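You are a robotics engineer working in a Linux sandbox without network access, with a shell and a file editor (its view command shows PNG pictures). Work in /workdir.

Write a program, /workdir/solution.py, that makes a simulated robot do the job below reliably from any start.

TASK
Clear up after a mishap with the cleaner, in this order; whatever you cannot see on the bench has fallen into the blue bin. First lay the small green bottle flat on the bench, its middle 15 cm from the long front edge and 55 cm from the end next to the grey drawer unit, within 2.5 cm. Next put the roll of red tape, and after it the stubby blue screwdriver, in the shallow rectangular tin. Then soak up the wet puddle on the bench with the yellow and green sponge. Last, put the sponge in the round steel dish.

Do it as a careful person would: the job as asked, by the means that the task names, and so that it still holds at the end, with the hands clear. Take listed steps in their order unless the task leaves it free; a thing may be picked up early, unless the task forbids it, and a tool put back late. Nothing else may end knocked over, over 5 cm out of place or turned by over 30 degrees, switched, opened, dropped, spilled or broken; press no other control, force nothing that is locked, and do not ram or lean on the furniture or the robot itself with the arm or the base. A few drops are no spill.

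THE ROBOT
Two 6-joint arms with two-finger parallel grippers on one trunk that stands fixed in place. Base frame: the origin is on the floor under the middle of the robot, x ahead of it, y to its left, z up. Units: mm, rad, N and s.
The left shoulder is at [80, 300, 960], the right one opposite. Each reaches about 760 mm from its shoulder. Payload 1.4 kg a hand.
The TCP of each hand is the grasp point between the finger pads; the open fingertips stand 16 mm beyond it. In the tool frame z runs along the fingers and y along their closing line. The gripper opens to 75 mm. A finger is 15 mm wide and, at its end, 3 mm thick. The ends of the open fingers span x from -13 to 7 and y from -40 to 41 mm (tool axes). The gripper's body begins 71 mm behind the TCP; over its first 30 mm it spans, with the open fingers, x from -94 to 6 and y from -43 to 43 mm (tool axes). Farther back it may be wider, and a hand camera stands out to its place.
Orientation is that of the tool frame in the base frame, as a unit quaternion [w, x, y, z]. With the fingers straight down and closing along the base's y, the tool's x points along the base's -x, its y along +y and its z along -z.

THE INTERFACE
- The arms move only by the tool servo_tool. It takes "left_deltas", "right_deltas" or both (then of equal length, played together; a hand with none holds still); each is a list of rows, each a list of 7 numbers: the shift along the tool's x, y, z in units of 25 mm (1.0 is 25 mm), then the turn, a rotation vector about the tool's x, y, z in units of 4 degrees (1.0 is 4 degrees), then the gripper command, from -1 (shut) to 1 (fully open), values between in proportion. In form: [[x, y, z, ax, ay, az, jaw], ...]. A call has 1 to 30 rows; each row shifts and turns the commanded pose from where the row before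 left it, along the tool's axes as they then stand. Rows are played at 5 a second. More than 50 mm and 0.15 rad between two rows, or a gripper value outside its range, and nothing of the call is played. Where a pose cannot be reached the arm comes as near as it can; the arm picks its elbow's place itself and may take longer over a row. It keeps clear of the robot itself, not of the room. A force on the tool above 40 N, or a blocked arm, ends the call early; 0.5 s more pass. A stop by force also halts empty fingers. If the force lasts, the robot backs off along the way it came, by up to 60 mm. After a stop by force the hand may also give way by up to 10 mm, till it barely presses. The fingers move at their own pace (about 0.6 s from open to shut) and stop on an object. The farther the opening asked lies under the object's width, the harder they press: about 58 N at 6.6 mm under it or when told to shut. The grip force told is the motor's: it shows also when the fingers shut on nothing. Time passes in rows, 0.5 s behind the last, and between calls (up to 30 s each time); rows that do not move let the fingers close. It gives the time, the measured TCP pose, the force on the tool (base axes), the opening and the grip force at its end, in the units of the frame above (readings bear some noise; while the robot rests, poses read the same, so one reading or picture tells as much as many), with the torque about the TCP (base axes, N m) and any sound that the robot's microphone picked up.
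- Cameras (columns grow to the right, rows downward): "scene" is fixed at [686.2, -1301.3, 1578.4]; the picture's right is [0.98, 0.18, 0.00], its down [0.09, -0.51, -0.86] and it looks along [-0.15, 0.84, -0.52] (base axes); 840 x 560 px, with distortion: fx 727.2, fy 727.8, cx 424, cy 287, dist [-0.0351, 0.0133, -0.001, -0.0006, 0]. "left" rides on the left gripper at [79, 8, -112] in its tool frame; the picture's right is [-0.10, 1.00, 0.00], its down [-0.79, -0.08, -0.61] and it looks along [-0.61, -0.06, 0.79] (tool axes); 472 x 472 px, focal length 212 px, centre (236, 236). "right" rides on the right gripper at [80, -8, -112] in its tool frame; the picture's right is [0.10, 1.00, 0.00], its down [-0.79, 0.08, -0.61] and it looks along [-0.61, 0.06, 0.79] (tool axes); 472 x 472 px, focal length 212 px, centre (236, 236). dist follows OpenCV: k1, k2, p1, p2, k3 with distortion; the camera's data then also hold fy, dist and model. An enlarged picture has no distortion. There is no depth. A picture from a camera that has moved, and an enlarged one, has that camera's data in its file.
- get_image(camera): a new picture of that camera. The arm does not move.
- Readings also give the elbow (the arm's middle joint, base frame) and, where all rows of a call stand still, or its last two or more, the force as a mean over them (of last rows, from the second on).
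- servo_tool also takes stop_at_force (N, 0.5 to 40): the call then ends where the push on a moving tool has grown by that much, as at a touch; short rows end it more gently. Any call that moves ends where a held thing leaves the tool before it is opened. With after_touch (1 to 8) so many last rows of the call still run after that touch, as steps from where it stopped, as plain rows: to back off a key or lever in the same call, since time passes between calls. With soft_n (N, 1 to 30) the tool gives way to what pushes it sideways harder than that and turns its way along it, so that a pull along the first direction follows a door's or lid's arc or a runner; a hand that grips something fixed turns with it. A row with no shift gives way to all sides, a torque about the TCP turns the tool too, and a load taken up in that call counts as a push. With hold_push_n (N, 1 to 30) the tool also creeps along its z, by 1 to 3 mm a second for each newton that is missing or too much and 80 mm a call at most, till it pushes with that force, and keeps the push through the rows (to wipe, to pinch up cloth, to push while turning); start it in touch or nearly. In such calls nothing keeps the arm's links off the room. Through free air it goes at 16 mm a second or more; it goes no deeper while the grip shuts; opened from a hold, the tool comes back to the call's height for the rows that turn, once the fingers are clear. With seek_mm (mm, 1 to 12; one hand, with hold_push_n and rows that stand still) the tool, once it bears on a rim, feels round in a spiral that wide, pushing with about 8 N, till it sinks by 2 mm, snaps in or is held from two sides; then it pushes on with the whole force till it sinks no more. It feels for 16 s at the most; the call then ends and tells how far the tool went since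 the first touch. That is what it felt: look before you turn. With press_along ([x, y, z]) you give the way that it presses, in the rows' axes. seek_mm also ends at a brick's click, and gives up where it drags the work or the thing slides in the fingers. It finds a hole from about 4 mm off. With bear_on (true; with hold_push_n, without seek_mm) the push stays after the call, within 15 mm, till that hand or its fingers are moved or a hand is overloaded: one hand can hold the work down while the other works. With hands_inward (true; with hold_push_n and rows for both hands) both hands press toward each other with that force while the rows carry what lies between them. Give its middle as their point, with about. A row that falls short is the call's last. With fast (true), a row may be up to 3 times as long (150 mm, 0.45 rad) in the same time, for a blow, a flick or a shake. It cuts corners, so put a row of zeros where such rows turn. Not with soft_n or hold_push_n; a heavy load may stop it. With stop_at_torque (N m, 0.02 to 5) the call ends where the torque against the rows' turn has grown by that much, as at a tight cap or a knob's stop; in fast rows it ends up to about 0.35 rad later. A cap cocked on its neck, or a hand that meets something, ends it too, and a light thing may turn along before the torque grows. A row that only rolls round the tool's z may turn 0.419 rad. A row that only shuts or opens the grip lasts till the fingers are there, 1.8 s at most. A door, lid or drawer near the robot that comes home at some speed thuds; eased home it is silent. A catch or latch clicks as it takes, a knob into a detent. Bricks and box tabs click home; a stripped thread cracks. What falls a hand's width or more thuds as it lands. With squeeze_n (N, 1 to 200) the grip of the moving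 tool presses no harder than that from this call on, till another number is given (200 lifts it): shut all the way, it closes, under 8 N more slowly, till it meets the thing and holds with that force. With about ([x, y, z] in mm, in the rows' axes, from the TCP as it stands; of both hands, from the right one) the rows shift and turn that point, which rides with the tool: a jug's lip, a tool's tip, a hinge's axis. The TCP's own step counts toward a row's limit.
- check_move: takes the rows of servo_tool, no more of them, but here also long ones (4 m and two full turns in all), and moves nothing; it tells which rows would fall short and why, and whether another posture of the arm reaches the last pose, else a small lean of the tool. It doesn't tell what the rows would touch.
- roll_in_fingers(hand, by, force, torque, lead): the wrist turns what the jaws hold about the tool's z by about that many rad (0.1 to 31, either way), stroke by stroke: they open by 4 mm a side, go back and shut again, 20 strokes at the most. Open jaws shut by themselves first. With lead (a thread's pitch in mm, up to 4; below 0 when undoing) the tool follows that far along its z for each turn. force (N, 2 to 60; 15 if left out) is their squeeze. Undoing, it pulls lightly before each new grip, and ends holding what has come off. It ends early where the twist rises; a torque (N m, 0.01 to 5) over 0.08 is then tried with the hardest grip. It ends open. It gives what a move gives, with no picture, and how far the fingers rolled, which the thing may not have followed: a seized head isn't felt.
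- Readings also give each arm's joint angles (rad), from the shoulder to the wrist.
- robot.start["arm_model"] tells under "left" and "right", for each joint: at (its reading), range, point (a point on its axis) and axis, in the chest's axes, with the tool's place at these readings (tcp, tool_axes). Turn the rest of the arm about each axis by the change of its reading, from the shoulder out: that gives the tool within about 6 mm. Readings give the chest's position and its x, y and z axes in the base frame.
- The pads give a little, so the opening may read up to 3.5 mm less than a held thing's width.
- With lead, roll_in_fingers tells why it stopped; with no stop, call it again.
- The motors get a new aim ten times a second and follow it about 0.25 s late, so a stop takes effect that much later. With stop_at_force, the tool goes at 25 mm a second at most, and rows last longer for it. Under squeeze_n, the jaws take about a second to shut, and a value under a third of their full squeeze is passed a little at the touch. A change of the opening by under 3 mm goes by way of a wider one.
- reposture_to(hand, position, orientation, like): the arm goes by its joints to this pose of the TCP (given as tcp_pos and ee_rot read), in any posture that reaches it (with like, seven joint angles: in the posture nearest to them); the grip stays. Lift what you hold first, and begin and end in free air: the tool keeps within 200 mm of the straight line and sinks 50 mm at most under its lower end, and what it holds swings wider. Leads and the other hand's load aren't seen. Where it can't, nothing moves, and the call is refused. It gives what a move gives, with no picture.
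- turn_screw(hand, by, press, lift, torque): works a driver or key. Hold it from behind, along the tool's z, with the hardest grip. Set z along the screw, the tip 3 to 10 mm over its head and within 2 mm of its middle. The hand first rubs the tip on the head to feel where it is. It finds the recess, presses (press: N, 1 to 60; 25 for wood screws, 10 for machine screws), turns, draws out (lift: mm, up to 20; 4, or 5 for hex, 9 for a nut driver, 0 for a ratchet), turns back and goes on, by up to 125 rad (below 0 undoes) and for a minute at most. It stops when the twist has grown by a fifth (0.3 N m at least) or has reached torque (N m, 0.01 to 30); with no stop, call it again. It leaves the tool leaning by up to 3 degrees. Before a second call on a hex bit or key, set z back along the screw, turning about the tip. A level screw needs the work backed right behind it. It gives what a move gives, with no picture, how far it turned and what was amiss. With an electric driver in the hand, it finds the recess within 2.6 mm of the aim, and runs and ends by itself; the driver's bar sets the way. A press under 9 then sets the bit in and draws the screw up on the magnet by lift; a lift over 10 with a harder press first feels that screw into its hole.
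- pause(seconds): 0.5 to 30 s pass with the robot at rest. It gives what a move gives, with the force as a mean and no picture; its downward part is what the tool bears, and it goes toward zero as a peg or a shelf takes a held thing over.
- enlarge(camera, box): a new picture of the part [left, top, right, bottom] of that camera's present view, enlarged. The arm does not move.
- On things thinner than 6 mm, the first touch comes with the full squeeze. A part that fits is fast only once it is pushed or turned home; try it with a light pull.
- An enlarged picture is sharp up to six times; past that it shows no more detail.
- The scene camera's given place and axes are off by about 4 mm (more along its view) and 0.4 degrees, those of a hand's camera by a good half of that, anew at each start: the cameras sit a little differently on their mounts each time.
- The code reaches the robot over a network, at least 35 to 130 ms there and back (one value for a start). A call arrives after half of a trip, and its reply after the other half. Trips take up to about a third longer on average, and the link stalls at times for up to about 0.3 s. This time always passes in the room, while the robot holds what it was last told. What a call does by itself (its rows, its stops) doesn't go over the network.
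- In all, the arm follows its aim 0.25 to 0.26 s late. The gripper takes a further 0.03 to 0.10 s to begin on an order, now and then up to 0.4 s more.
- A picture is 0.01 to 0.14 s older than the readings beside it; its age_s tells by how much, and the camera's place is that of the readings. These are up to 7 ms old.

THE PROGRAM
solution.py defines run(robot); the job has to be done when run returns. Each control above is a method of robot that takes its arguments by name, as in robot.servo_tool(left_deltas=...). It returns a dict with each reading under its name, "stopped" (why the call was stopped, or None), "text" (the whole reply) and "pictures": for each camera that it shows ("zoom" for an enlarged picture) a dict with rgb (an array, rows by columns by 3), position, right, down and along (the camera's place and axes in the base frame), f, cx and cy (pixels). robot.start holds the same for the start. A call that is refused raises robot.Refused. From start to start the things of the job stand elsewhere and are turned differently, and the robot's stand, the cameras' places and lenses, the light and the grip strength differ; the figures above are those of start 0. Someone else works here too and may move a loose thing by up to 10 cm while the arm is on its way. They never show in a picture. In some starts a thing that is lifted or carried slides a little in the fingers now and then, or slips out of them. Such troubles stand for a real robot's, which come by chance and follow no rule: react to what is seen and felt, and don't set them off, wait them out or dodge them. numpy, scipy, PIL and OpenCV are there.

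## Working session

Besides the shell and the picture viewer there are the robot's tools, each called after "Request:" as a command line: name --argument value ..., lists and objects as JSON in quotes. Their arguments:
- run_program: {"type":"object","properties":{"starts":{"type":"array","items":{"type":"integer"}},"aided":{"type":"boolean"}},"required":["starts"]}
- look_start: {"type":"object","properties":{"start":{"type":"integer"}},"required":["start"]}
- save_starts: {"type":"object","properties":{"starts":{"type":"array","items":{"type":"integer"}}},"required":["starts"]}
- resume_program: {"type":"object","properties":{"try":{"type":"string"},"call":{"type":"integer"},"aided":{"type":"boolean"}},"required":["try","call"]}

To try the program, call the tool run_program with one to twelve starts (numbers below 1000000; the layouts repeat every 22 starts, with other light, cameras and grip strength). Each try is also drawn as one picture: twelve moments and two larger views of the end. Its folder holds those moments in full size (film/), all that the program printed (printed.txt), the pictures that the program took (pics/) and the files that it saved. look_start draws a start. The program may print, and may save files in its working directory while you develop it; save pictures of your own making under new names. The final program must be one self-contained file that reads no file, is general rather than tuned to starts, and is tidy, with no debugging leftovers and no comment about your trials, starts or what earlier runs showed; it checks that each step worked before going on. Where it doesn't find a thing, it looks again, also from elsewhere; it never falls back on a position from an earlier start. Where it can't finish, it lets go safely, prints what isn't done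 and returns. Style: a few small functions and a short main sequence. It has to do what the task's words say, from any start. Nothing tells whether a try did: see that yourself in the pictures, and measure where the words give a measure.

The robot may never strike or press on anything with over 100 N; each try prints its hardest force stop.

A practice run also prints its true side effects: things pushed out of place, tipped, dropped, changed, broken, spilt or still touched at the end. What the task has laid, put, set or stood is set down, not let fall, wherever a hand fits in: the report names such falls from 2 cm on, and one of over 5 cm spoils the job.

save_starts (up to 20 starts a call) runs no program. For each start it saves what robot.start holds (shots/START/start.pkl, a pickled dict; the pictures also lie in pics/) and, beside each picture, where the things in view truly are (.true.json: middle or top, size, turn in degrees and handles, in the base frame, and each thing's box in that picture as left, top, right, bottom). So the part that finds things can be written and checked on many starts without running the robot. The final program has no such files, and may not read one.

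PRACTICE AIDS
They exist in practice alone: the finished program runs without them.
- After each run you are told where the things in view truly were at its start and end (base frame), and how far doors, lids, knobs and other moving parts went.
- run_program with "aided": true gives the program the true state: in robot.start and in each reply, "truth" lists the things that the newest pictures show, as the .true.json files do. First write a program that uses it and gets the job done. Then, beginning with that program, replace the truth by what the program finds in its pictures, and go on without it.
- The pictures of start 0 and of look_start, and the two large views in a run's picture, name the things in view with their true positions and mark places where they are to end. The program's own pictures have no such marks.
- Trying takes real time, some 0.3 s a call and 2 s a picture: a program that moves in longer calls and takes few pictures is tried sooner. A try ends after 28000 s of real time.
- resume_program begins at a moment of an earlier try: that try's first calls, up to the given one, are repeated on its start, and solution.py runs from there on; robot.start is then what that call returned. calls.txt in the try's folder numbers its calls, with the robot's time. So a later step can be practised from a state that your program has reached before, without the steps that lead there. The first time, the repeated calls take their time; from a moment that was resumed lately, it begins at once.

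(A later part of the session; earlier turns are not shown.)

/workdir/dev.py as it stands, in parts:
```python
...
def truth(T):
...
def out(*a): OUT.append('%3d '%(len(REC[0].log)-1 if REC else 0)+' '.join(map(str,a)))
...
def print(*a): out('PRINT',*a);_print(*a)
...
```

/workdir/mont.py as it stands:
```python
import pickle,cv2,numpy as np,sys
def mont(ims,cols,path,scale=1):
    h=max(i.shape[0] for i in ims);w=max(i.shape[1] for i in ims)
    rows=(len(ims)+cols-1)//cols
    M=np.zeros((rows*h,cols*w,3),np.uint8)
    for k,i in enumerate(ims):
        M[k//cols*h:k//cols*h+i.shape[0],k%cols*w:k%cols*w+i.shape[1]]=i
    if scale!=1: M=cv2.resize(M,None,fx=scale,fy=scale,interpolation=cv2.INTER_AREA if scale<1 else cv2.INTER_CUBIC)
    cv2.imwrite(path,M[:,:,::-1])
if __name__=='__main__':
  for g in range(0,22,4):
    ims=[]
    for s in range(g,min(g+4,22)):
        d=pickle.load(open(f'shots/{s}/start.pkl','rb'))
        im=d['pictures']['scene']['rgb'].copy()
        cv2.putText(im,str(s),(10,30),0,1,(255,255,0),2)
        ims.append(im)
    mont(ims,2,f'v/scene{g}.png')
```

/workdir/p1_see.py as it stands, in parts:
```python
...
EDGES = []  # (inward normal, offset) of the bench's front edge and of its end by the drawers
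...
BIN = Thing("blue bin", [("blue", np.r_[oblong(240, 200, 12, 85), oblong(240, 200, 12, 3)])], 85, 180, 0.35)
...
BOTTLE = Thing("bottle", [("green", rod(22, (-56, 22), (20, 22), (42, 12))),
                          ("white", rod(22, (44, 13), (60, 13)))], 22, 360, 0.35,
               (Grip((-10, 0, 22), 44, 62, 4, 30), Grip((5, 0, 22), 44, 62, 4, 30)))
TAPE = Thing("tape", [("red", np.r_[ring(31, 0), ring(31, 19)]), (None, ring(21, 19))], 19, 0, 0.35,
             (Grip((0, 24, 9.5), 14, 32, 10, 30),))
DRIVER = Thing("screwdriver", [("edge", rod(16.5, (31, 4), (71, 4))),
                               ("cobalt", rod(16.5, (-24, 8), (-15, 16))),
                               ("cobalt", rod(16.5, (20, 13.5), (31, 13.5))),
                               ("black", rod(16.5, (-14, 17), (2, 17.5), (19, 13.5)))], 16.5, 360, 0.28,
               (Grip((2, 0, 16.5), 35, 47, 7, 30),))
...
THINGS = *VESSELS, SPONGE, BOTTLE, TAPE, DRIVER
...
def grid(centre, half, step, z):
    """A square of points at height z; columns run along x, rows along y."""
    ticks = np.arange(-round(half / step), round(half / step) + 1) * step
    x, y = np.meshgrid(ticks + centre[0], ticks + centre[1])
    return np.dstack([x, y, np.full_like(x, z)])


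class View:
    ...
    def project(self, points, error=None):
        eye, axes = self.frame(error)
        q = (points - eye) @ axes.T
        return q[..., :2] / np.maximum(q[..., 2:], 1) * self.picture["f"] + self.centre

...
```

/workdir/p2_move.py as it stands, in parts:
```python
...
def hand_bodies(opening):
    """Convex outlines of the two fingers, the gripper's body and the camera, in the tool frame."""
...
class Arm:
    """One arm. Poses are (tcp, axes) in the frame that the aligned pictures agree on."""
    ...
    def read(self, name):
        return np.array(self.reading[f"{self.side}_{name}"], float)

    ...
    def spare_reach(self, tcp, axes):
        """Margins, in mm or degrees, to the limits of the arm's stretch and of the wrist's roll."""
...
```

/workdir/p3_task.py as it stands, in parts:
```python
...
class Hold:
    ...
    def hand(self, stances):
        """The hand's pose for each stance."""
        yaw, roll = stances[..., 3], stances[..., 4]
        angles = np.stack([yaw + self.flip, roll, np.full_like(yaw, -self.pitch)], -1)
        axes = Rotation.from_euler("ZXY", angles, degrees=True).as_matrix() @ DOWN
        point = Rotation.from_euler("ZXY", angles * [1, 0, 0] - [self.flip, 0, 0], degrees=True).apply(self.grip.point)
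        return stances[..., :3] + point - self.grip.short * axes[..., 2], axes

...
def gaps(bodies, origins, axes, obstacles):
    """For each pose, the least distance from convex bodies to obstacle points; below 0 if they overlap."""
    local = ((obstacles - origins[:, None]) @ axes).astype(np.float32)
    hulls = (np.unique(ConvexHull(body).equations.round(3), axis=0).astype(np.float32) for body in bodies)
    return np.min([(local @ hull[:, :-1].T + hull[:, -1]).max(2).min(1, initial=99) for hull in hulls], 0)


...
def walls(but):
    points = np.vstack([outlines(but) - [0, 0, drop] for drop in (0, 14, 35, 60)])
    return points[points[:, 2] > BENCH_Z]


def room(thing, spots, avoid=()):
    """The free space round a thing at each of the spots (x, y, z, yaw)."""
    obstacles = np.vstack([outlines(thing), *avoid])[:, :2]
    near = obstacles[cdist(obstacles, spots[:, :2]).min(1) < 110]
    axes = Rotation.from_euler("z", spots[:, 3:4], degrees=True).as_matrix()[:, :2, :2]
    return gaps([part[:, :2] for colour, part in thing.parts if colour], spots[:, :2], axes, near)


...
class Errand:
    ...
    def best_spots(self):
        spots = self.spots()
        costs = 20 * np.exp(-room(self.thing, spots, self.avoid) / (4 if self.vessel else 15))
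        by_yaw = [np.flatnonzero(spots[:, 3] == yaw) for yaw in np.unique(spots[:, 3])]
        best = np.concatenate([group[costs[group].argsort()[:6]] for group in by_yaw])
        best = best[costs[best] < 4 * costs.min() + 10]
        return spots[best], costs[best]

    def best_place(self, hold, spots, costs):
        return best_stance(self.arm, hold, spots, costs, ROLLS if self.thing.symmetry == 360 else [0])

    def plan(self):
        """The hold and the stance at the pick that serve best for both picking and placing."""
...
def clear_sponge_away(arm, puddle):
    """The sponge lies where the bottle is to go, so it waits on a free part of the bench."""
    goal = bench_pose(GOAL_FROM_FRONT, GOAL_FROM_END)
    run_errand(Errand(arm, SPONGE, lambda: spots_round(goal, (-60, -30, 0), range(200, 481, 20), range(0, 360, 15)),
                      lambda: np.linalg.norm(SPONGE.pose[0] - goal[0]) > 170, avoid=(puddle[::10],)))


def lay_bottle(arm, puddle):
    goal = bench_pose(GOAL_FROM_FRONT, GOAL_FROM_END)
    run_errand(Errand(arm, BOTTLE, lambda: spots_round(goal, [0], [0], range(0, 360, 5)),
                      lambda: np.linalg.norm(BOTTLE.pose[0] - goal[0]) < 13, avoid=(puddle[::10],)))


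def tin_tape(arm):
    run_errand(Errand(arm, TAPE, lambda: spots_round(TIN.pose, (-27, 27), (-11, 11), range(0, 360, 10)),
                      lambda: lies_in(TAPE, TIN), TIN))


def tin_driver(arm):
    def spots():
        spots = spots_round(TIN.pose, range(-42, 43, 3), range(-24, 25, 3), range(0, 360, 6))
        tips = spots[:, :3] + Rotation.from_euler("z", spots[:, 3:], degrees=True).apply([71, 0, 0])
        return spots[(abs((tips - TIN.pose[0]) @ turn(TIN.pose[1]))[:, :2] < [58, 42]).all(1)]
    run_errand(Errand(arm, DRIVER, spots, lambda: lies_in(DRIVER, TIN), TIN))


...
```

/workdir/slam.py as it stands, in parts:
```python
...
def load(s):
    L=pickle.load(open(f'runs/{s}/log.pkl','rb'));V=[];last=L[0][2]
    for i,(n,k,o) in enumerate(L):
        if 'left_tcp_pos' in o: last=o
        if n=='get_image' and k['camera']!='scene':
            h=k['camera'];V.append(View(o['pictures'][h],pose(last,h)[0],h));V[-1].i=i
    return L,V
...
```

```bash
cd /workdir && cat > off.py <<'E'
"""offline harness"""
import pickle,sys,os,time,types,json,glob,builtins
import numpy as np
from mont import mont
src=open('p1_see.py').read()+open('p2_move.py').read()+open('p3_task.py').read()+open('dev.py').read().split('_print=print')[0]
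exec(compile(src,'sol','exec'),globals())
def raw(run):
    L=pickle.load(open(f'runs/{run}/log.pkl','rb'));last=L[0][2];out=[];T=truth(last.get('truth',[]))
    for i,(n,k,o) in enumerate(L):
        if 'left_tcp_pos' in o: last=o
        T={**T,**truth(o.get('truth') or [])}
        if n=='get_image':
            h=k['camera'];p=np.array(last[h+'_tcp_pos'],float);A=Rotation.from_quat(np.roll(last[h+'_ee_rot'],-1)).as_matrix()
            out.append(types.SimpleNamespace(i=i,side=h,picture=o['pictures'][h],tcp=p,axes=A,bodies=[b@A.T+p for b in hand_bodies(last[h+'_opening'])[:3]],T=T))
    return out
def rgb_top(v,pts):
    px=v.project(pts).astype(np.float32)
    return cv2.remap(v.picture['rgb'],px,None,cv2.INTER_LINEAR),cv2.remap(v.free,px,None,cv2.INTER_LINEAR)
def layout(s):
    T={}
    for f in glob.glob(f'shots/{s}/pics/*.true.json'):
        t=json.load(open(f));T.update(truth(t if isinstance(t,list) else t['things']))
    B=T[BIN][0]*[1,1,0]
    rel={BOTTLE:([-36,-49],104),TAPE:([21,12],0),DRIVER:([-60,64],-90)}
    for th in THINGS:
        c,yaw=(B[:2]+rel[th][0],rel[th][1]) if th in rel else T[th][:2]
        th.pose=(np.array([c[0],c[1],764. if th in rel else 760.]),yaw)
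    EDGES[:]=[(np.array([1.,0,0]),B[0]-140),(np.array([0,-1.,0]),-(B[1]+760))]
    robot=types.SimpleNamespace(start=pickle.load(open(f'shots/{s}/start.pkl','rb')))
    g=grid(B+[-69,302,0],42,2,760).reshape(-1,3);puddle=g[np.linalg.norm((g-B-[-69,302,760])/[27,41,1],axis=1)<1]
    return Arm(robot,'left'),Arm(robot,'right'),B,puddle
E
cat > t12.py <<'E'
exec(open('off.py').read())
def margins(arm,hold,st):
    tcp,axes=hold.hand(st[None]);a,b=arm.spare_reach(tcp,axes);g=[gaps([bd],tcp,axes,walls(hold.thing))[0] for bd in hand_bodies(hold.grip.opening)]
    low=(np.vstack(hand_bodies(hold.grip.opening))@axes[0,2]).min()+tcp[0,2]-st[2]
    return 'r%.0f/%.0f g%.0f%s l%.0f'%(a[0],b[0],min(g),'ffbc'[np.argmin(g)],low)
def run_errand(e):
    t=time.time();hold,st=e.plan();c,pl=e.best_place(hold,*e.best_spots())
    line.append('%s x%d f%d p%d roll%d %s > roll%d y%.0f %s room%.0f'%(e.thing.name[:3],hold.grip.point[0],hold.flip,hold.pitch,st[4],margins(e.arm,hold,st),pl[4],pl[3]%360,margins(e.arm,hold,pl),room(e.thing,pl[None,:4])[0])+' t%.0f'%(time.time()-t))
    e.thing.pose=pl[:3],pl[3]
for s in range(int(sys.argv[1]),22,2):
    left,right,B,puddle=layout(s);line=[]
    clear_sponge_away(left,puddle);lay_bottle(right,puddle);tin_tape(right);tin_driver(right)
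    print(s,B[:2],' | '.join(line),flush=True)
E
export OMP_NUM_THREADS=1 OPENBLAS_NUM_THREADS=1; time (python3 t12.py 0 > /tmp/o0 & python3 t12.py 1 > /tmp/o1; wait); cat /tmp/o0 /tmp/o1 | sort -n
```

```text
0 [ 570. -180.] spo x15 f180 p40 roll15 r-6/41 g0c l-7 > roll0 y195 r150/105 g94f l3 room99 t1 | bot x5 f0 p35 roll-3 r28/9 g7f l6 > roll6 y15 r7/96 g14f l5 room50 t2 | tap x0 f0 p25 roll0 r35/70 g8c l1 > roll0 y350 r22/105 g15f l1 room4 t3 | scr x2 f180 p40 roll15 r12/40 g3f l-1 > roll0 y134 r43/87 g-0f l5 room2 t3
1 [ 520. -180.] spo x15 f180 p40 roll0 r33/94 g29f l3 > roll0 y165 r134/73 g94f l3 room99 t1 | bot x-10 f0 p25 roll6 r25/14 g13f l5 > roll0 y15 r13/94 g15f l8 room50 t2 | tap x0 f180 p5 roll0 r45/22 g23f l3 > roll0 y236 r37/39 g18f l3 room4 t5 | scr x2 f180 p20 roll15 r25/45 g4f l-1 > roll12 y122 r70/77 g3f l0 room4 t5
2 [ 520. -130.] spo x15 f180 p35 roll0 r26/92 g46f l3 > roll0 y165 r111/65 g98f l3 room99 t1 | bot x5 f0 p35 roll0 r59/17 g9c l8 > roll6 y15 r17/90 g14f l5 room50 t2 | tap x0 f0 p10 roll0 r25/58 g18b l2 > roll0 y340 r50/107 g23f l2 room4 t5 | scr x2 f180 p30 roll18 r25/50 g7f l-2 > roll0 y256 r11/23 g0f l5 room4 t4
3 [ 520. -180.] spo x15 f180 p45 roll0 r36/100 g48f l3 > roll0 y165 r125/76 g62f l3 room99 t1 | bot x-10 f0 p25 roll6 r25/14 g13f l5 > roll0 y15 r13/94 g15f l8 room50 t2 | tap x0 f0 p15 roll0 r52/62 g17c l2 > roll0 y323 r29/97 g20f l2 room4 t5 | scr x2 f180 p20 roll15 r25/45 g4f l-1 > roll-12 y257 r24/17 g4f l0 room2 t4
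4 [ 470. -130.] spo x-15 f180 p35 roll0 r18/81 g16f l3 > roll0 y165 r109/66 g80f l3 room99 t1 | bot x-10 f0 p25 roll6 r60/22 g13f l5 > roll0 y15 r17/87 g15f l8 room50 t2 | tap x0 f0 p10 roll0 r70/60 g18b l2 > roll0 y8 r61/102 g23f l2 room4 t5 | scr x2 f0 p0 roll-18 r14/0 g11f l-0 > roll0 y284 r21/43 g1f l8 room4 t5
5 [ 520. -180.] spo x-15 f180 p35 roll3 r16/40 g24c l1 > roll0 y165 r75/77 g45f l3 room72 t2 | bot x-10 f0 p25 roll6 r25/14 g13f l5 > roll0 y15 r13/94 g15f l8 room50 t2 | tap x0 f0 p10 roll0 r41/52 g18b l2 > roll0 y337 r82/112 g23f l2 room4 t5 | scr x2 f0 p0 roll-12 r22/7 g4f l2 > roll0 y253 r42/33 g1f l8 room4 t4
6 [ 520. -130.] spo x15 f180 p40 roll0 r30/105 g19f l3 > roll0 y180 r113/112 g28f l3 room49 t2 | bot x5 f0 p35 roll0 r59/17 g9c l8 > roll6 y15 r17/90 g14f l5 room50 t2 | tap x0 f180 p5 roll0 r31/16 g23f l3 > roll0 y263 r86/23 g18f l3 room4 t5 | scr x2 f180 p25 roll18 r14/50 g8f l-2 > roll6 y149 r137/93 g3f l3 room2 t5
7 [ 570. -180.] spo x15 f180 p50 roll0 r8/108 g32f l4 > roll0 y210 r112/109 g47f l4 room63 t1 | bot x5 f0 p35 roll-3 r28/9 g7f l6 > roll6 y15 r7/96 g14f l5 room50 t1 | tap x0 f0 p15 roll-3 r15/60 g16f l1 > roll0 y311 r98/76 g20f l2 room4 t4 | scr x2 f180 p40 roll15 r12/40 g3f l-1 > roll-6 y251 r87/26 g3f l2 room2 t5
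8 [ 520. -180.] spo x15 f180 p40 roll0 r35/94 g24f l3 > roll0 y195 r107/102 g36f l3 room51 t2 | bot x-10 f0 p25 roll6 r25/14 g13f l5 > roll0 y15 r13/94 g15f l8 room50 t2 | tap x0 f180 p5 roll0 r45/22 g23f l3 > roll0 y77 r87/38 g18f l3 room4 t4 | scr x2 f0 p0 roll-12 r22/7 g4f l2 > roll0 y341 r76/105 g1f l8 room4 t4
9 [ 470. -180.] spo x15 f180 p50 roll3 r10/48 g29c l1 > roll0 y195 r54/102 g74f l4 room99 t1 | bot x-10 f0 p20 roll6 r58/17 g14f l5 > roll0 y15 r32/91 g15f l8 room50 t2 | tap x0 f180 p5 roll0 r80/20 g23f l3 > roll0 y202 r27/64 g18f l3 room4 t5 | scr x2 f180 p25 roll18 r52/46 g8f l-2 > roll-6 y106 r20/70 g1f l3 room4 t4
10 [ 520. -130.] spo x15 f180 p40 roll0 r38/103 g30f l3 > roll0 y180 r150/82 g86f l3 room99 t1 | bot x5 f0 p35 roll0 r59/17 g9c l8 > roll6 y15 r17/90 g14f l5 room50 t2 | tap x0 f180 p10 roll0 r27/46 g15c l2 > roll0 y222 r15/55 g23f l2 room4 t4 | scr x2 f180 p30 roll18 r25/50 g7f l-2 > roll0 y126 r37/78 g0f l5 room4 t3
11 [ 570. -180.] spo x15 f180 p50 roll0 r7/100 g46f l4 > roll0 y195 r114/106 g59f l4 room76 t1 | bot x5 f0 p35 roll-3 r28/9 g7f l6 > roll6 y15 r7/96 g14f l5 room50 t2 | tap x0 f180 p5 roll6 r23/23 g20f l1 > roll0 y129 r46/81 g18f l3 room4 t4 | scr x2 f180 p40 roll15 r12/40 g3f l-1 > roll0 y165 r124/109 g-0f l5 room2 t3
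12 [ 520. -180.] spo x15 f180 p35 roll0 r19/104 g57f l3 > roll0 y195 r127/102 g61f l3 room99 t1 | bot x-10 f0 p25 roll6 r25/14 g13f l5 > roll0 y15 r13/94 g15f l8 room50 t1 | tap x0 f0 p15 roll0 r52/62 g17c l2 > roll0 y349 r15/96 g20f l2 room4 t4 | scr x2 f180 p35 roll15 r52/42 g3f l-1 > roll0 y133 r74/95 g-0f l5 room2 t3
13 [ 470. -180.] spo x15 f180 p35 roll0 r36/80 g54f l3 > roll0 y165 r136/71 g74f l3 room99 t1 | bot x-10 f0 p20 roll6 r58/17 g14f l5 > roll0 y15 r32/91 g15f l8 room50 t2 | tap x0 f180 p5 roll0 r80/20 g23f l3 > roll0 y182 r84/82 g18f l3 room4 t5 | scr x2 f180 p25 roll18 r52/46 g8f l-2 > roll6 y68 r105/33 g3f l3 room2 t4
14 [ 570. -180.] spo x15 f180 p40 roll0 r28/85 g60f l3 > roll0 y180 r135/107 g29f l3 room48 t2 | bot x5 f0 p35 roll-3 r28/9 g7f l6 > roll6 y15 r7/96 g14f l5 room50 t2 | tap x0 f180 p5 roll6 r23/23 g20f l1 > roll0 y81 r55/26 g18f l3 room4 t4 | scr x2 f180 p40 roll15 r12/40 g3f l-1 > roll0 y117 r146/60 g-0f l5 room2 t3
15 [ 520. -130.] spo x15 f180 p35 roll0 r35/101 g33c l3 > roll0 y180 r134/81 g99f l3 room99 t1 | bot x5 f0 p35 roll0 r59/17 g9c l8 > roll6 y15 r17/90 g14f l5 room50 t1 | tap x0 f0 p10 roll0 r25/58 g18b l2 > roll0 y343 r129/112 g23f l2 room4 t4 | scr x2 f180 p25 roll18 r14/50 g8f l-2 > roll6 y259 r43/20 g1f l3 room4 t4
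16 [ 520. -230.] spo x15 f180 p45 roll0 r20/113 g53f l3 > roll0 y195 r65/108 g83f l3 room99 t1 | bot x-10 f0 p20 roll6 r25/9 g14f l5 > roll0 y15 r21/98 g15f l8 room50 t2 | tap x0 f0 p20 roll0 r77/66 g13c l1 > roll0 y349 r33/101 g6f l1 room4 t4 | scr x2 f180 p30 roll18 r20/36 g7f l-2 > roll0 y153 r15/110 g0f l5 room4 t3
17 [ 520. -180.] spo x15 f180 p20 roll0 r35/85 g39f l3 > roll0 y180 r108/86 g98f l3 room99 t2 | bot x-10 f0 p25 roll6 r25/14 g13f l5 > roll0 y15 r13/94 g15f l8 room50 t2 | tap x0 f0 p10 roll0 r41/52 g18b l2 > roll0 y319 r98/102 g23f l2 room4 t4 | scr x2 f0 p0 roll-12 r22/7 g4f l2 > roll0 y235 r61/20 g1f l8 room4 t4
18 [ 520. -130.] spo x15 f180 p40 roll0 r29/105 g39f l3 > roll0 y180 r150/82 g99f l3 room99 t1 | bot x5 f0 p35 roll0 r59/17 g9c l8 > roll6 y15 r17/90 g14f l5 room50 t2 | tap x0 f180 p5 roll0 r31/16 g23f l3 > roll0 y209 r92/81 g14b l3 room4 t5 | scr x2 f180 p20 roll15 r18/51 g4f l-1 > roll-12 y123 r42/61 g1f l0 room4 t6
19 [ 470. -180.] spo x0 f180 p40 roll0 r24/78 g17f l3 > roll0 y195 r80/100 g51f l3 room74 t2 | bot x-10 f0 p20 roll6 r58/17 g14f l5 > roll0 y15 r32/91 g15f l8 room50 t2 | tap x0 f0 p10 roll0 r88/54 g18b l2 > roll0 y318 r57/98 g23f l2 room4 t5 | scr x2 f0 p0 roll-18 r22/6 g11f l-0 > roll0 y234 r22/16 g1f l8 room4 t4
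20 [ 470. -130.] spo x-15 f180 p45 roll0 r31/63 g11c l3 > roll0 y165 r77/103 g34f l3 room64 t1 | bot x-10 f0 p25 roll6 r60/22 g13f l5 > roll0 y15 r17/87 g15f l8 room50 t2 | tap x0 f180 p5 roll0 r71/25 g21f l3 > roll0 y241 r106/33 g18f l3 room4 t5 | scr x2 f180 p25 roll18 r54/53 g8f l-2 > roll6 y127 r126/84 g3f l3 room2 t5
21 [ 520. -180.] spo x15 f180 p25 roll0 r24/75 g61f l3 > roll0 y195 r135/102 g38f l3 room56 t1 | bot x-10 f0 p25 roll6 r25/14 g13f l5 > roll0 y15 r13/94 g15f l8 room50 t2 | tap x0 f0 p10 roll0 r41/52 g18b l2 > roll0 y245 r78/30 g23f l2 room4 t4 | scr x2 f180 p25 roll18 r17/44 g8f l-2 > roll6 y161 r98/100 g1f l3 room4 t4
real	2m10.020s
user	4m8.850s
sys	0m2.225s
```

Request:
run_program --starts '[1,0]' --aided true

```text
start 1: the program ran to its end; ended at 294 s after 162 calls; force stops 0; side effects: none; picture: runs/010_start1/film.png
truly, at the start (base frame, mm): cleaner bottle middle [484.0, -229.0, 786.0], turned -166.0 degrees; insulating tape middle [541.0, -168.0, 773.0], turned -90.0 degrees; cleaner tin middle [510.0, -471.0, 776.0], turned 146.0 degrees; stubby screwdriver middle [460.0, -140.0, 780.0], turned -90.0 degrees; sponge middle [619.0, 39.0, 776.0]; screw dish middle [478.0, 295.0, 781.0], turned 92.0 degrees; bottle cap middle [471.0, -179.0, 786.0], turned -166.0 degrees; steel bin middle [520.0, -180.0, 802.0], turned -90.0 degrees; core offcut middle [575.0, -261.0, 767.0], turned 8.0 degrees; core offcut middle [514.0, -90.0, 767.0], turned 109.0 degrees; choke core middle [706.0, -347.0, 778.0], turned -125.0 degrees; copper coil middle [702.0, -360.0, 778.0], turned -125.0 degrees; dust brush middle [700.0, 230.0, 768.0], turned -86.0 degrees; copper coil middle [716.0, -339.0, 778.0], turned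 -125.0 degrees; steel yoke middle [731.0, -365.0, 778.0], turned -125.0 degrees; copper coil middle [715.0, -429.0, 778.0], turned -70.0 degrees
truly, at the end (base frame, mm): cleaner bottle middle [531.0, 38.0, 782.0], turned 110.0 degrees; wide bench top top [600.0, -120.0, 760.0], turned -90.0 degrees; insulating tape middle [494.0, -463.0, 773.0], turned 39.0 degrees; cleaner tin middle [511.0, -472.0, 776.0], turned 146.0 degrees; stubby screwdriver middle [526.0, -475.0, 799.0], turned 152.0 degrees; sponge middle [498.0, 508.0, 776.0]; screw dish middle [478.0, 295.0, 781.0], turned 92.0 degrees; core offcut middle [514.0, -90.0, 767.0], turned 108.0 degrees; steel bin middle [520.0, -180.0, 802.0], turned -90.0 degrees; core offcut middle [574.0, -96.0, 767.0], turned -72.0 degrees; bottle cap middle [579.0, 55.0, 782.0], turned 110.0 degrees; core offcut middle [575.0, -261.0, 767.0], turned 8.0 degrees; scrap scale tare button middle [704.0, 410.0, 779.0], slid to -0.0 (shut 0.0, open 2.0); thumb screw middle [742.0, 50.0, 849.0], turned -90.0 degrees; dust brush middle [700.0, 230.0, 768.0], turned -86.0 degrees; pliers middle [754.0, -228.0, 768.0], turned -15.0 degrees
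truly, parts that move: supply rocker switch turns from -11 (shut) to 11 (open) degrees: -11 at the start, -11 to -11 on the way, -11 at the end; dead supply fan wheel turns from 0 (shut) to 360 (open) degrees: 0 at the start, 0 to 0 on the way, 0 at the end; scrap scale tare button slides from 0 (shut) to 2 (open) mm: -0 at the start, -0 to -0 on the way, -0 at the end
the screwdriver is not where it was
tion.py", line 1016, in run
    try: _run(r)
         ~~~~^^^
  File "solution.py", line 956, in run
    tin_driver(right)
    ~~~~~~~~~~^^^^^^^
  File "solution.py", line 873, in tin_driver
    run_errand(Errand(arm, DRIVER, spots, lambda: lies_in(DRIVER, TIN), TIN))
    ~~~~~~~~~~^^^^^^^^^^^^^^^^^^^^^^^^^^^^^^^^^^^^^^^^^^^^^^^^^^^^^^^^^^^^^^^
  File "solution.py", line 823, in run_errand
    find(arm, thing)
    ~~~~^^^^^^^^^^^^
  File "solution.py", line 725, in find
    raise Unfinished(f"the {thing.name} is nowhere to be seen")
<run_path>.Unfinished: the screwdriver is nowhere to be seen

start 0: the program ran to its end; ended at 397 s after 246 calls; force stops 0; side effects: cleaner tin was pushed out of place; picture: runs/010_start0/film.png
truly, at the start (base frame, mm): cleaner bottle middle [534.0, -229.0, 786.0], turned -166.0 degrees; wide bench top top [650.0, -120.0, 760.0], turned -90.0 degrees; insulating tape middle [591.0, -168.0, 773.0], turned -90.0 degrees; cleaner tin middle [603.0, -484.0, 776.0], turned -100.0 degrees; stubby screwdriver middle [510.0, -140.0, 780.0], turned -90.0 degrees; sponge middle [658.0, 113.0, 776.0]; screw dish middle [616.0, 317.0, 781.0], turned -5.0 degrees; bottle cap middle [521.0, -179.0, 786.0], turned -166.0 degrees; steel bin middle [570.0, -180.0, 802.0], turned -90.0 degrees; core offcut middle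 [625.0, -261.0, 767.0], turned 8.0 degrees; core offcut middle [564.0, -90.0, 767.0], turned 109.0 degrees; core offcut middle [624.0, -96.0, 767.0], turned -71.0 degrees; choke core middle [756.0, -347.0, 778.0], turned -125.0 degrees; copper coil middle [752.0, -360.0, 778.0], turned -125.0 degrees; dust brush middle [750.0, 230.0, 768.0], turned -86.0 degrees; copper coil middle [766.0, -339.0, 778.0], turned -125.0 degrees
truly, at the end (base frame, mm): cleaner bottle middle [575.0, 34.0, 782.0], turned 96.0 degrees; wide bench top top [650.0, -120.0, 760.0], turned -90.0 degrees; insulating tape middle [580.0, -518.0, 773.0], turned -119.0 degrees; cleaner tin middle [573.0, -488.0, 776.0], turned -56.0 degrees; stubby screwdriver middle [552.0, -470.0, 782.0], turned -179.0 degrees; sponge middle [619.0, 318.0, 790.0]; screw dish middle [616.0, 317.0, 781.0], turned -5.0 degrees; core offcut middle [625.0, -261.0, 767.0], turned 9.0 degrees; steel bin middle [570.0, -180.0, 802.0], turned -90.0 degrees; scrap scale tare button middle [754.0, 410.0, 779.0], slid to -0.0 (shut 0.0, open 2.0); copper coil middle [752.0, -360.0, 778.0], turned -125.0 degrees; choke core middle [765.0, -442.0, 778.0], turned -70.0 degrees; choke core middle [756.0, -347.0, 778.0], turned -125.0 degrees; copper coil middle [765.0, -429.0, 778.0], turned -70.0 degrees; copper coil middle [773.0, -452.0, 778.0], turned -70.0 degrees; copper coil middle [766.0, -339.0, 778.0], turned -125.0 degrees
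truly, parts that move: scrap scale tare button slides from 0 (shut) to 2 (open) mm: -0 at the start, -0 to -0 on the way, -0 at the end; supply rocker switch turns from -11 (shut) to 11 (open) degrees: -11 at the start, -11 to -11 on the way, -11 at the end; supply fan wheel turns from 0 (shut) to 360 (open) degrees: 0 at the start, 0 to 0 on the way, 0 at the end
the screwdriver is not in the hand
the right arm was stopped: stopped in row 1 (right hand): the held thing left the tool; the commanded pose is now the measured one
```

```bash
cd /workdir && cut -c1-150 runs/010_start1/dev.txt | awk '$1>=12 && $1<=135' | sed 's/  */ /g; s/\. / /g; s/\.\]/]/g'
```

```text
 13 move l [376 495 988] [32 5 -8] d [-2 -4 -2] F [-5 -2 -3] o 74.9 sp 1
 14 spot blue bin 0.69 [ 523 -182] 90 err [ 3 -2] 0 z802 tilt 0
 14 spot tin 0.41 [ 510 -476] 146 err [ 0 -5] 0 z776 tilt 0
 14 spot dish 0.42 [482 297] 0 err [4 2] 0 z781 tilt 0
 14 spot sponge 0.71 [622 38] -2 err [ 3 -1] 1 z776 tilt None
 14 puddle (915, array([453.8, 122.1, 760 ]), array([54, 80, 0])) goal (array([532.2, 35.7, 760 ]), np.float64(-0.25)) true [530 30 802]
 15 move l [510 93 943] [-25 -6 -12] d [ 6 -0 3] F [-10 5 -4] o 74.9 sp -0
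 16 look l [ 0.6 8.9 -1.7 2.7 2.4 -2.4] 1041 120
 16 spot sponge 0.86 [622 39] -4 err [3 0] -0 z776 tilt None
 16 PLAN sponge 3.9 (-15, 0, 16) 0 35 [622 39 760 -4 0] n 10
 17 jaws l [515 104 940] [-25 -5 -13] d [0 0 0] F [-7 4 -2] o 74.9 sp 0
 18 move l [601 44 896] [ -4 -2 -35] d [-3 4 -4] F [ 8 -4 2] o 74.9 sp 2
 19 look l [ 0.7 8.4 -7.9 3.6 2.6 -1.9] 516 120
 19 confirm sponge 0.86 [622 39] -4 err [3 0] -0 z776 tilt None
 20 move l [605 40 829] [ -4 -2 -35] d [0 0 4] F [ 3 -2 2] o 74.9 sp 14
 21 trim l [604 40 823] [ -3 -2 -34] d [-0 -0 -2] F [-3 2 2] o 74.9 sp 14
 22 look l [ 0.7 7 -7.3 3.7 2.5 -2.1] 269 120
 22 confirm sponge 0.87 [623 39] -4 err [4 0] -0 z776 tilt None
 23 move l [605 39 806] [ -4 -2 -35] d [-0 -1 1] F [-5 2 3] o 74.9 sp 17
 24 move l [606 39 781] [ -4 -2 -35] d [ 1 -1 1] F [ 2 -2 1] o 74.9 sp 22
 25 jaws l [606 39 779] [ -4 -2 -35] d [0 0 0] F [-0 0 1] o 46.4 sp 22
 26 move l [605 40 805] [ -4 -2 -35] d [ 0 0 -5] F [-2 -0 -2] o 43.3 sp 18
 27 move l [604 43 897] [ -3 -3 -36] d [-1 3 -3] F [ 4 -3 -2] o 43.3 sp 5
 27 PLACE sponge 1.8 [504 516 760 345 0] room 99.0
 28 move l [485 516 911] [-14 -8 -32] d [-2 -4 11] F [-6 -6 -2] o 43.3 sp 93
 29 look l [ 1.7 -3.2 -5.5 -0 2.8 -1.8] 595 120
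 30 move l [488 520 840] [-15 -10 -33] d [ 1 -0 -0] F [-0 -0 0] o 43.3 sp 106
 31 look l [ 2.4 -4.3 -5.7 -0.3 2.7 -1.8] 315 120
 32 move l [488 521 824] [-15 -9 -34] d [1 1 2] F [ 0 -1 2] o 43.3 sp 115
 33 move l [485 520 786] [-15 -9 -34] d [-2 -0 -1] F [-1 -1 3] o 43.3 sp 124
 34 press l [487 521 778] [-15 -9 -34] d [0 0 0] F [-2 -1 6] o 43.5 sp 124
 35 jaws l [484 513 779] [-15 -11 -33] d [0 0 0] F [-4 -3 8] o 74.4 sp 124
 36 move l [487 517 805] [-15 -10 -34] d [ 3 4 -10] F [ 0 0 -3] o 74.8 sp 123
 37 move l [487 517 901] [-15 -10 -35] d [-0 1 1] F [ 0 -0 -3] o 74.8 sp 95
 38 move l [502 516 942] [ 26 7 -14] d [2 2 2] F [-8 -4 -4] o 74.8 sp 6
 39 look l [-1.3 -3.8 -1.9 -0.8 3.3 -2.2] 699 120
 39 spot sponge 0.88 [502 512] 165 err [4 4] -0 z776 tilt None
 40 move l [413 429 983] [20 2 -7] d [0 1 3] F [5 3 2] o 74.8 sp 6
 41 move r [ 524 -181 935] [14 3 -9] d [ 1 1 -5] F [-11 -3 -3] o 74.9 sp 7
 42 look r [-1.2 -8.1 -3.3 -0.8 4.8 1.2] 762 120
 42 spot bottle 0.81 [ 486 -230] 105 err [ 2 -1] 1 z786 tilt 90
 42 spot blue bin 0.61 [ 522 -182] 90 err [ 2 -2] 0 z802 tilt 0
 42 spot tape 0.88 [ 544 -169] 0 err [ 3 -1] 0 z773 tilt 0
 42 spot screwdriver 0.52 [ 462 -114] 268 err [2 2] -2 z780 tilt 0
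 42 PLAN bottle 4.4 (-10, 0, 22) 0 25 [ 486 -230 764 105 6] n 7
 43 jaws r [ 527 -193 936] [ 14 2 -10] d [0 0 0] F [-7 -1 -3] o 62.2 sp 6
 44 move r [ 487 -242 901] [103 22 10] d [-2 -1 1] F [ 1 0 -1] o 62.2 sp -3
 45 look r [-1.9 -8 -3.3 -0.4 4.9 1.2] 65 0
 45 confirm bottle 0.56 [ 480 -239] 104 err [ -4 -10] -0 z786 tilt 90
 46 move r [ 484 -251 836] [103 23 11] d [ 1 -0 2] F [-1 0 2] o 62.2 sp 28
 47 look r [ 1.4 -0.4 -3.1 0.5 4.6 1.4] 31 22
 47 confirm bottle 0.35 LOW [ 485 -233] 104 err [ 1 -4] -0 z786 tilt 90
 48 move r [ 489 -243 816] [102 23 11] d [1 1 1] F [ 0 -0 1] o 62.2 sp 37
 49 move r [ 486 -244 789] [102 23 12] d [-2 -0 -1] F [1 0 2] o 62.2 sp 50
 50 jaws r [ 486 -244 786] [102 23 12] d [0 0 0] F [ 2 -1 2] o 42.0 sp 49
 51 move r [ 489 -246 816] [102 23 11] d [ 1 -1 -3] F [ 1 0 -3] o 42.0 sp 36
 52 move r [ 491 -244 902] [103 23 8] d [2 1 2] F [ 5 -0 -2] o 42.0 sp 3
 52 PLACE bottle 1.9 [532 36 760 20 0] room 55.0
 53 move r [515 31 900] [ 21 10 -22] d [-6 -1 0] F [-6 -6 -3] o 42.0 sp 6
 54 look r [ 5 -15.2 -10.4 -3.5 3.7 1.3] 679 120
 55 move r [524 30 844] [ 20 8 -23] d [ 2 -2 -1] F [-4 -4 -0] o 42.0 sp 10
 56 trim r [519 32 843] [ 20 8 -23] d [-2 -0 -2] F [-0 -1 -2] o 42.0 sp 10
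 57 trim r [524 32 848] [ 19 8 -24] d [3 0 2] F [-1 -1 -3] o 42.0 sp 10
 58 trim r [518 32 841] [ 20 8 -23] d [-3 -0 -5] F [-6 -7 -2] o 42.0 sp 11
 59 trim r [525 33 851] [ 20 9 -24] d [4 1 5] F [-8 -6 -3] o 42.0 sp 9
 60 look r [ 3.7 -13.4 -12.5 -3.7 3.6 1.4] 502 120
 61 move r [516 30 821] [ 20 8 -23] d [-5 -1 -6] F [-7 -6 -2] o 42.0 sp 17
 62 trim r [522 33 828] [ 20 9 -24] d [0 1 1] F [-3 -1 -3] o 42.0 sp 17
 63 move r [524 32 801] [ 20 8 -24] d [3 0 8] F [5 5 1] o 42.0 sp 21
 64 trim r [521 32 792] [ 20 8 -23] d [-0 0 -1] F [ 3 3 -1] o 42.0 sp 21
 65 press r [523 35 784] [ 20 9 -24] d [0 0 0] F [-6 -7 3] o 42.0 sp 22
 66 jaws r [523 35 784] [ 20 9 -24] d [0 0 0] F [-4 -3 2] o 62.2 sp 22
 67 move r [523 35 810] [ 20 9 -23] d [ 0 0 -8] F [-2 -2 -3] o 62.2 sp 16
 68 move r [523 34 902] [ 20 10 -26] d [ 0 -1 2] F [11 9 0] o 62.2 sp 4
 69 move r [461 -16 941] [ 35 8 -11] d [ 1 -0 1] F [-6 -4 -6] o 62.2 sp 3
 70 look r [ 1.7 -12.2 -7.6 -3.3 3.7 1.4] 762 120
 70 spot bottle 0.50 [534 38] 20 err [ 3 -0] 0 z782 tilt 90
 70 spot screwdriver 0.33 [ 463 -122] 117 err [ 3 -6] -152 z780 tilt 0
 71 move r [ 532 -174 942] [ 16 3 -12] d [-1 -2 2] F [-12 -4 -4] o 62.2 sp 1
 72 look r [-2.4 -7.6 -5.1 -1.1 4.7 1.4] 720 120
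 72 spot tape 0.88 [ 544 -169] 0 err [ 3 -1] 0 z773 tilt 0
 72 spot blue bin 0.56 [ 522 -182] 90 err [ 2 -2] 0 z802 tilt 0
 72 spot screwdriver 0.58 [ 462 -115] 268 err [2 1] -0 z780 tilt 0
 72 PLAN tape 11.7 (0, 24, 9.5) 180 5 [ 544 -169 764 100 0] n 12
 73 jaws r [ 534 -170 943] [ 15 4 -12] d [0 0 0] F [-5 -2 -2] o 32.2 sp 0
 74 move r [ 522 -170 900] [-79 -5 -0] d [1 2 0] F [13 4 1] o 32.2 sp 1
 75 look r [-1.5 -5.9 -3.8 -0.5 4.9 1.2] 298 71
 75 confirm tape 0.85 [ 543 -170] 0 err [ 2 -2] 0 z773 tilt 0
 76 move r [ 520 -174 831] [-80 -5 -0] d [ 1 -1 3] F [ 0 -1 2] o 32.2 sp 47
 77 trim r [ 519 -172 827] [-80 -5 -0] d [-0 1 -1] F [1 0 2] o 32.2 sp 49
 78 look r [-1.6 -5.6 -3.3 -0.4 4.7 1.2] 61 16
 78 confirm tape 0.76 [ 543 -170] 0 err [ 2 -2] 0 z773 tilt 0
 79 move r [ 518 -174 808] [-80 -5 -1] d [-2 -1 -0] F [-5 -1 3] o 32.2 sp 56
 80 move r [ 522 -172 783] [-80 -5 -1] d [ 2 1 -1] F [2 0 2] o 32.2 sp 59
 81 trim r [ 519 -174 783] [-80 -5 -1] d [ 0 -1 -0] F [ 6 2 -0] o 32.2 sp 60
 82 jaws r [ 517 -176 783] [-80 -5 -0] d [0 0 0] F [ 5 1 -1] o 16.0 sp 61
 83 move r [ 520 -172 810] [-80 -5 -1] d [ 1 1 -3] F [ 1 -1 -4] o 16.0 sp 54
 84 move r [ 518 -173 900] [-80 -5 -1] d [-2 -0 -0] F [ 1 0 -3] o 16.0 sp 12
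 85 move r [ 511 -477 942] [-23 -4 -10] d [ 1 -1 2] F [-4 2 -2] o 15.9 sp 4
 86 look r [-1.4 4 -7.1 2.9 4.5 1.4] 1120 120
 86 spot tin 0.42 [ 511 -477] 146 err [ 1 -6] 0 z776 tilt 0
 86 PLACE tape 9.5 [ 482 -471 762 236 0] room 4.2
 87 move r [ 501 -484 898] [56 4 -2] d [-1 1 -2] F [13 -3 1] o 15.9 sp 4
 88 look r [ 0.5 2.7 -8.1 3.2 4.4 1.3] 691 120
 89 move r [ 501 -486 841] [57 4 -2] d [-1 -1 -0] F [ 2 -0 0] o 15.8 sp 39
 90 look r [ 0.9 4 -7.1 3.2 4.3 1.4] 506 120
 90 confirm tin 0.38 [ 512 -478] 145 err [ 2 -7] -1 z776 tilt 0
 91 move r [ 512 -484 823] [55 4 -3] d [ 1 0 -0] F [-10 4 -1] o 15.8 sp 36
 92 move r [ 512 -485 793] [55 4 -3] d [ 1 -1 5] F [ 1 -0 1] o 15.8 sp 43
 93 trim r [ 510 -485 786] [55 4 -3] d [-1 -0 -2] F [ 0 -1 2] o 15.8 sp 45
 94 move r [ 503 -485 785] [55 4 -2] d [ 0 1 -2] F [ 6 -1 -2] o 15.8 sp 48
 95 trim r [ 502 -485 788] [55 4 -2] d [-0 1 0] F [-1 1 -2] o 15.8 sp 50
 96 press r [ 507 -488 785] [55 4 -4] d [0 0 0] F [-5 3 1] o 15.8 sp 51
 97 jaws r [ 507 -488 785] [55 3 -4] d [0 0 0] F [1 1 0] o 31.7 sp 51
 98 move r [ 506 -487 811] [55 4 -3] d [-2 1 -9] F [-1 1 -2] o 31.7 sp 43
 99 move r [ 506 -486 903] [55 3 -4] d [-0 2 3] F [-2 1 -2] o 31.7 sp 9
100 move r [ 482 -472 936] [-21 -2 -7] d [-2 -1 -4] F [ 6 -2 1] o 31.7 sp 10
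101 look r [-0.4 5 -6 3.3 4.4 1.5] 1157 120
101 spot tape 0.84 [ 496 -469] 0 err [ 3 -6] 0 z773 tilt 0
101 spot tin 0.39 [ 511 -477] 146 err [ 1 -6] -0 z776 tilt 0
102 move r [ 468 -116 942] [24 3 -7] d [ 6 -1 2] F [-9 -5 -3] o 31.7 sp 17
103 look r [ 1 -10.7 -2.4 -1.8 4.4 1.1] 627 120
103 spot screwdriver 0.58 [ 461 -115] 268 err [1 1] -1 z780 tilt 0
103 spot blue bin 0.61 [ 523 -182] 90 err [ 3 -2] 0 z802 tilt 0
103 spot bottle 0.26 LOW [545 43] 20 err [14 5] 0 z782 tilt 90
103 PLAN screwdriver 49.5 (2, 0, 16.5) 180 25 [ 461 -115 764 268 18] n 13
104 jaws r [ 473 -129 945] [24 3 -9] d [0 0 0] F [-0 -0 -0] o 46.6 sp 17
105 move r [ 458 -121 897] [84 26 14] d [-4 -1 -3] F [2 1 2] o 46.6 sp 1
106 look r [ 1.9 -5.9 -0.6 -0.8 3.7 1.3] 120 95
106 confirm screwdriver 0.53 [ 462 -113] 272 err [2 3] 2 z780 tilt 0
107 move r [ 467 -117 834] [87 25 17] d [3 0 2] F [1 0 1] o 46.6 sp 15
108 trim r [ 463 -118 830] [87 25 18] d [-1 0 -1] F [ 1 -0 1] o 46.6 sp 14
109 look r [ 1.8 -5.9 -0.6 -0.8 3.7 1.3] 0 0
109 confirm screwdriver 0.45 [ 461 -113] 273 err [1 3] 4 z780 tilt 0
110 move r [ 466 -117 813] [89 25 18] d [3 1 2] F [ 0 -1 1] o 46.6 sp 21
111 trim r [ 462 -118 809] [89 24 19] d [-1 -0 -2] F [-0 -0 1] o 46.6 sp 20
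112 trim r [ 464 -118 811] [89 25 18] d [ 1 0 -0] F [10 3 -1] o 46.6 sp 23
113 move r [ 463 -118 790] [89 24 18] d [-1 0 3] F [-0 -1 3] o 46.6 sp 33
114 trim r [ 462 -119 786] [89 24 18] d [-1 -1 -1] F [-10 -2 2] o 46.6 sp 34
115 jaws r [ 463 -119 786] [89 24 18] d [0 0 0] F [-4 -0 2] o 35.0 sp 33
116 move r [ 463 -117 811] [89 24 18] d [ 0 1 -5] F [ 0 -0 -3] o 35.0 sp 23
117 move r [ 461 -119 898] [90 27 14] d [-2 -2 -2] F [ 5 2 -1] o 35.0 sp 2
118 move r [ 516 -476 942] [-21 -3 -11] d [5 1 2] F [-9 4 -4] o 35.0 sp 1
119 look r [-2 4.5 -6.7 3.1 4.4 1.6] 1130 120
119 spot tin 0.35 [ 511 -477] 146 err [ 1 -6] -0 z776 tilt 0
119 PLACE screwdriver 33.0 [ 540 -493 762 152 0] room -1.4
120 move r [ 535 -492 902] [-27 -11 -20] d [-1 -1 2] F [ 5 -1 0] o 35.0 sp 43
121 look r [ 0.2 4.3 -12.7 3.1 4.7 1.7] 939 120
122 move r [ 535 -490 843] [-27 -11 -22] d [-0 1 -2] F [ 2 -1 0] o 35.0 sp 72
123 look r [ -0 3.2 -13.3 2.9 4.7 1.4] 557 120
123 confirm tin 0.41 [ 511 -477] 146 err [ 1 -6] -0 z776 tilt 0
124 move r [ 535 -491 829] [-27 -12 -22] d [-0 -0 3] F [0 0 0] o 35.0 sp 76
125 move r [ 540 -492 805] [-27 -12 -23] d [ 5 -2 13] F [-2 -0 5] o 34.9 sp 83
126 trim r [ 540 -492 797] [-27 -12 -23] d [ 5 -1 6] F [-2 1 6] o 34.6 sp 85
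127 trim r [ 540 -492 797] [-28 -12 -23] d [ 5 -2 5] F [ 0 -0 8] o 34.6 sp 85
128 trim r [ 540 -493 796] [-28 -12 -23] d [ 4 -2 4] F [-1 1 9] o 34.6 sp 85
129 trim r [ 540 -492 795] [-28 -12 -23] d [ 4 -2 3] F [-2 1 8] o 34.3 sp 85
130 press r [ 540 -492 795] [-28 -12 -23] d [0 0 0] F [-0 0 8] o 34.1 sp 86
131 jaws r [ 542 -492 798] [-28 -12 -24] d [0 0 0] F [-0 -0 0] o 47.3 sp 85
132 move r [ 520 -483 806] [-27 -12 -24] d [-22 9 -27] F [ 2 -1 -1] o 47.3 sp 110
133 move r [ 520 -482 896] [-28 -13 -25] d [-0 1 -4] F [ 0 1 -2] o 47.3 sp 82
134 move r [ 514 -484 954] [-22 -6 -13] d [-0 -1 14] F [-9 5 -3] o 47.3 sp 6
135 look r [-0.2 3.8 -7.9 3 4.5 1.5] 1205 120
135 spot screwdriver 0.29 [ 566 -479] 188 err [19 8] 36 z799 tilt 32
135 spot tin 0.46 [ 513 -478] 146 err [ 2 -6] 0 z776 tilt 0
135 spot tape 0.79 [ 497 -470] 0 err [ 3 -7] 0 z773 tilt 0
135 PLAN screwdriver 79.7 (2, 0, 16.5) 180 35 [ 566 -479 762 188 3] n 12
```

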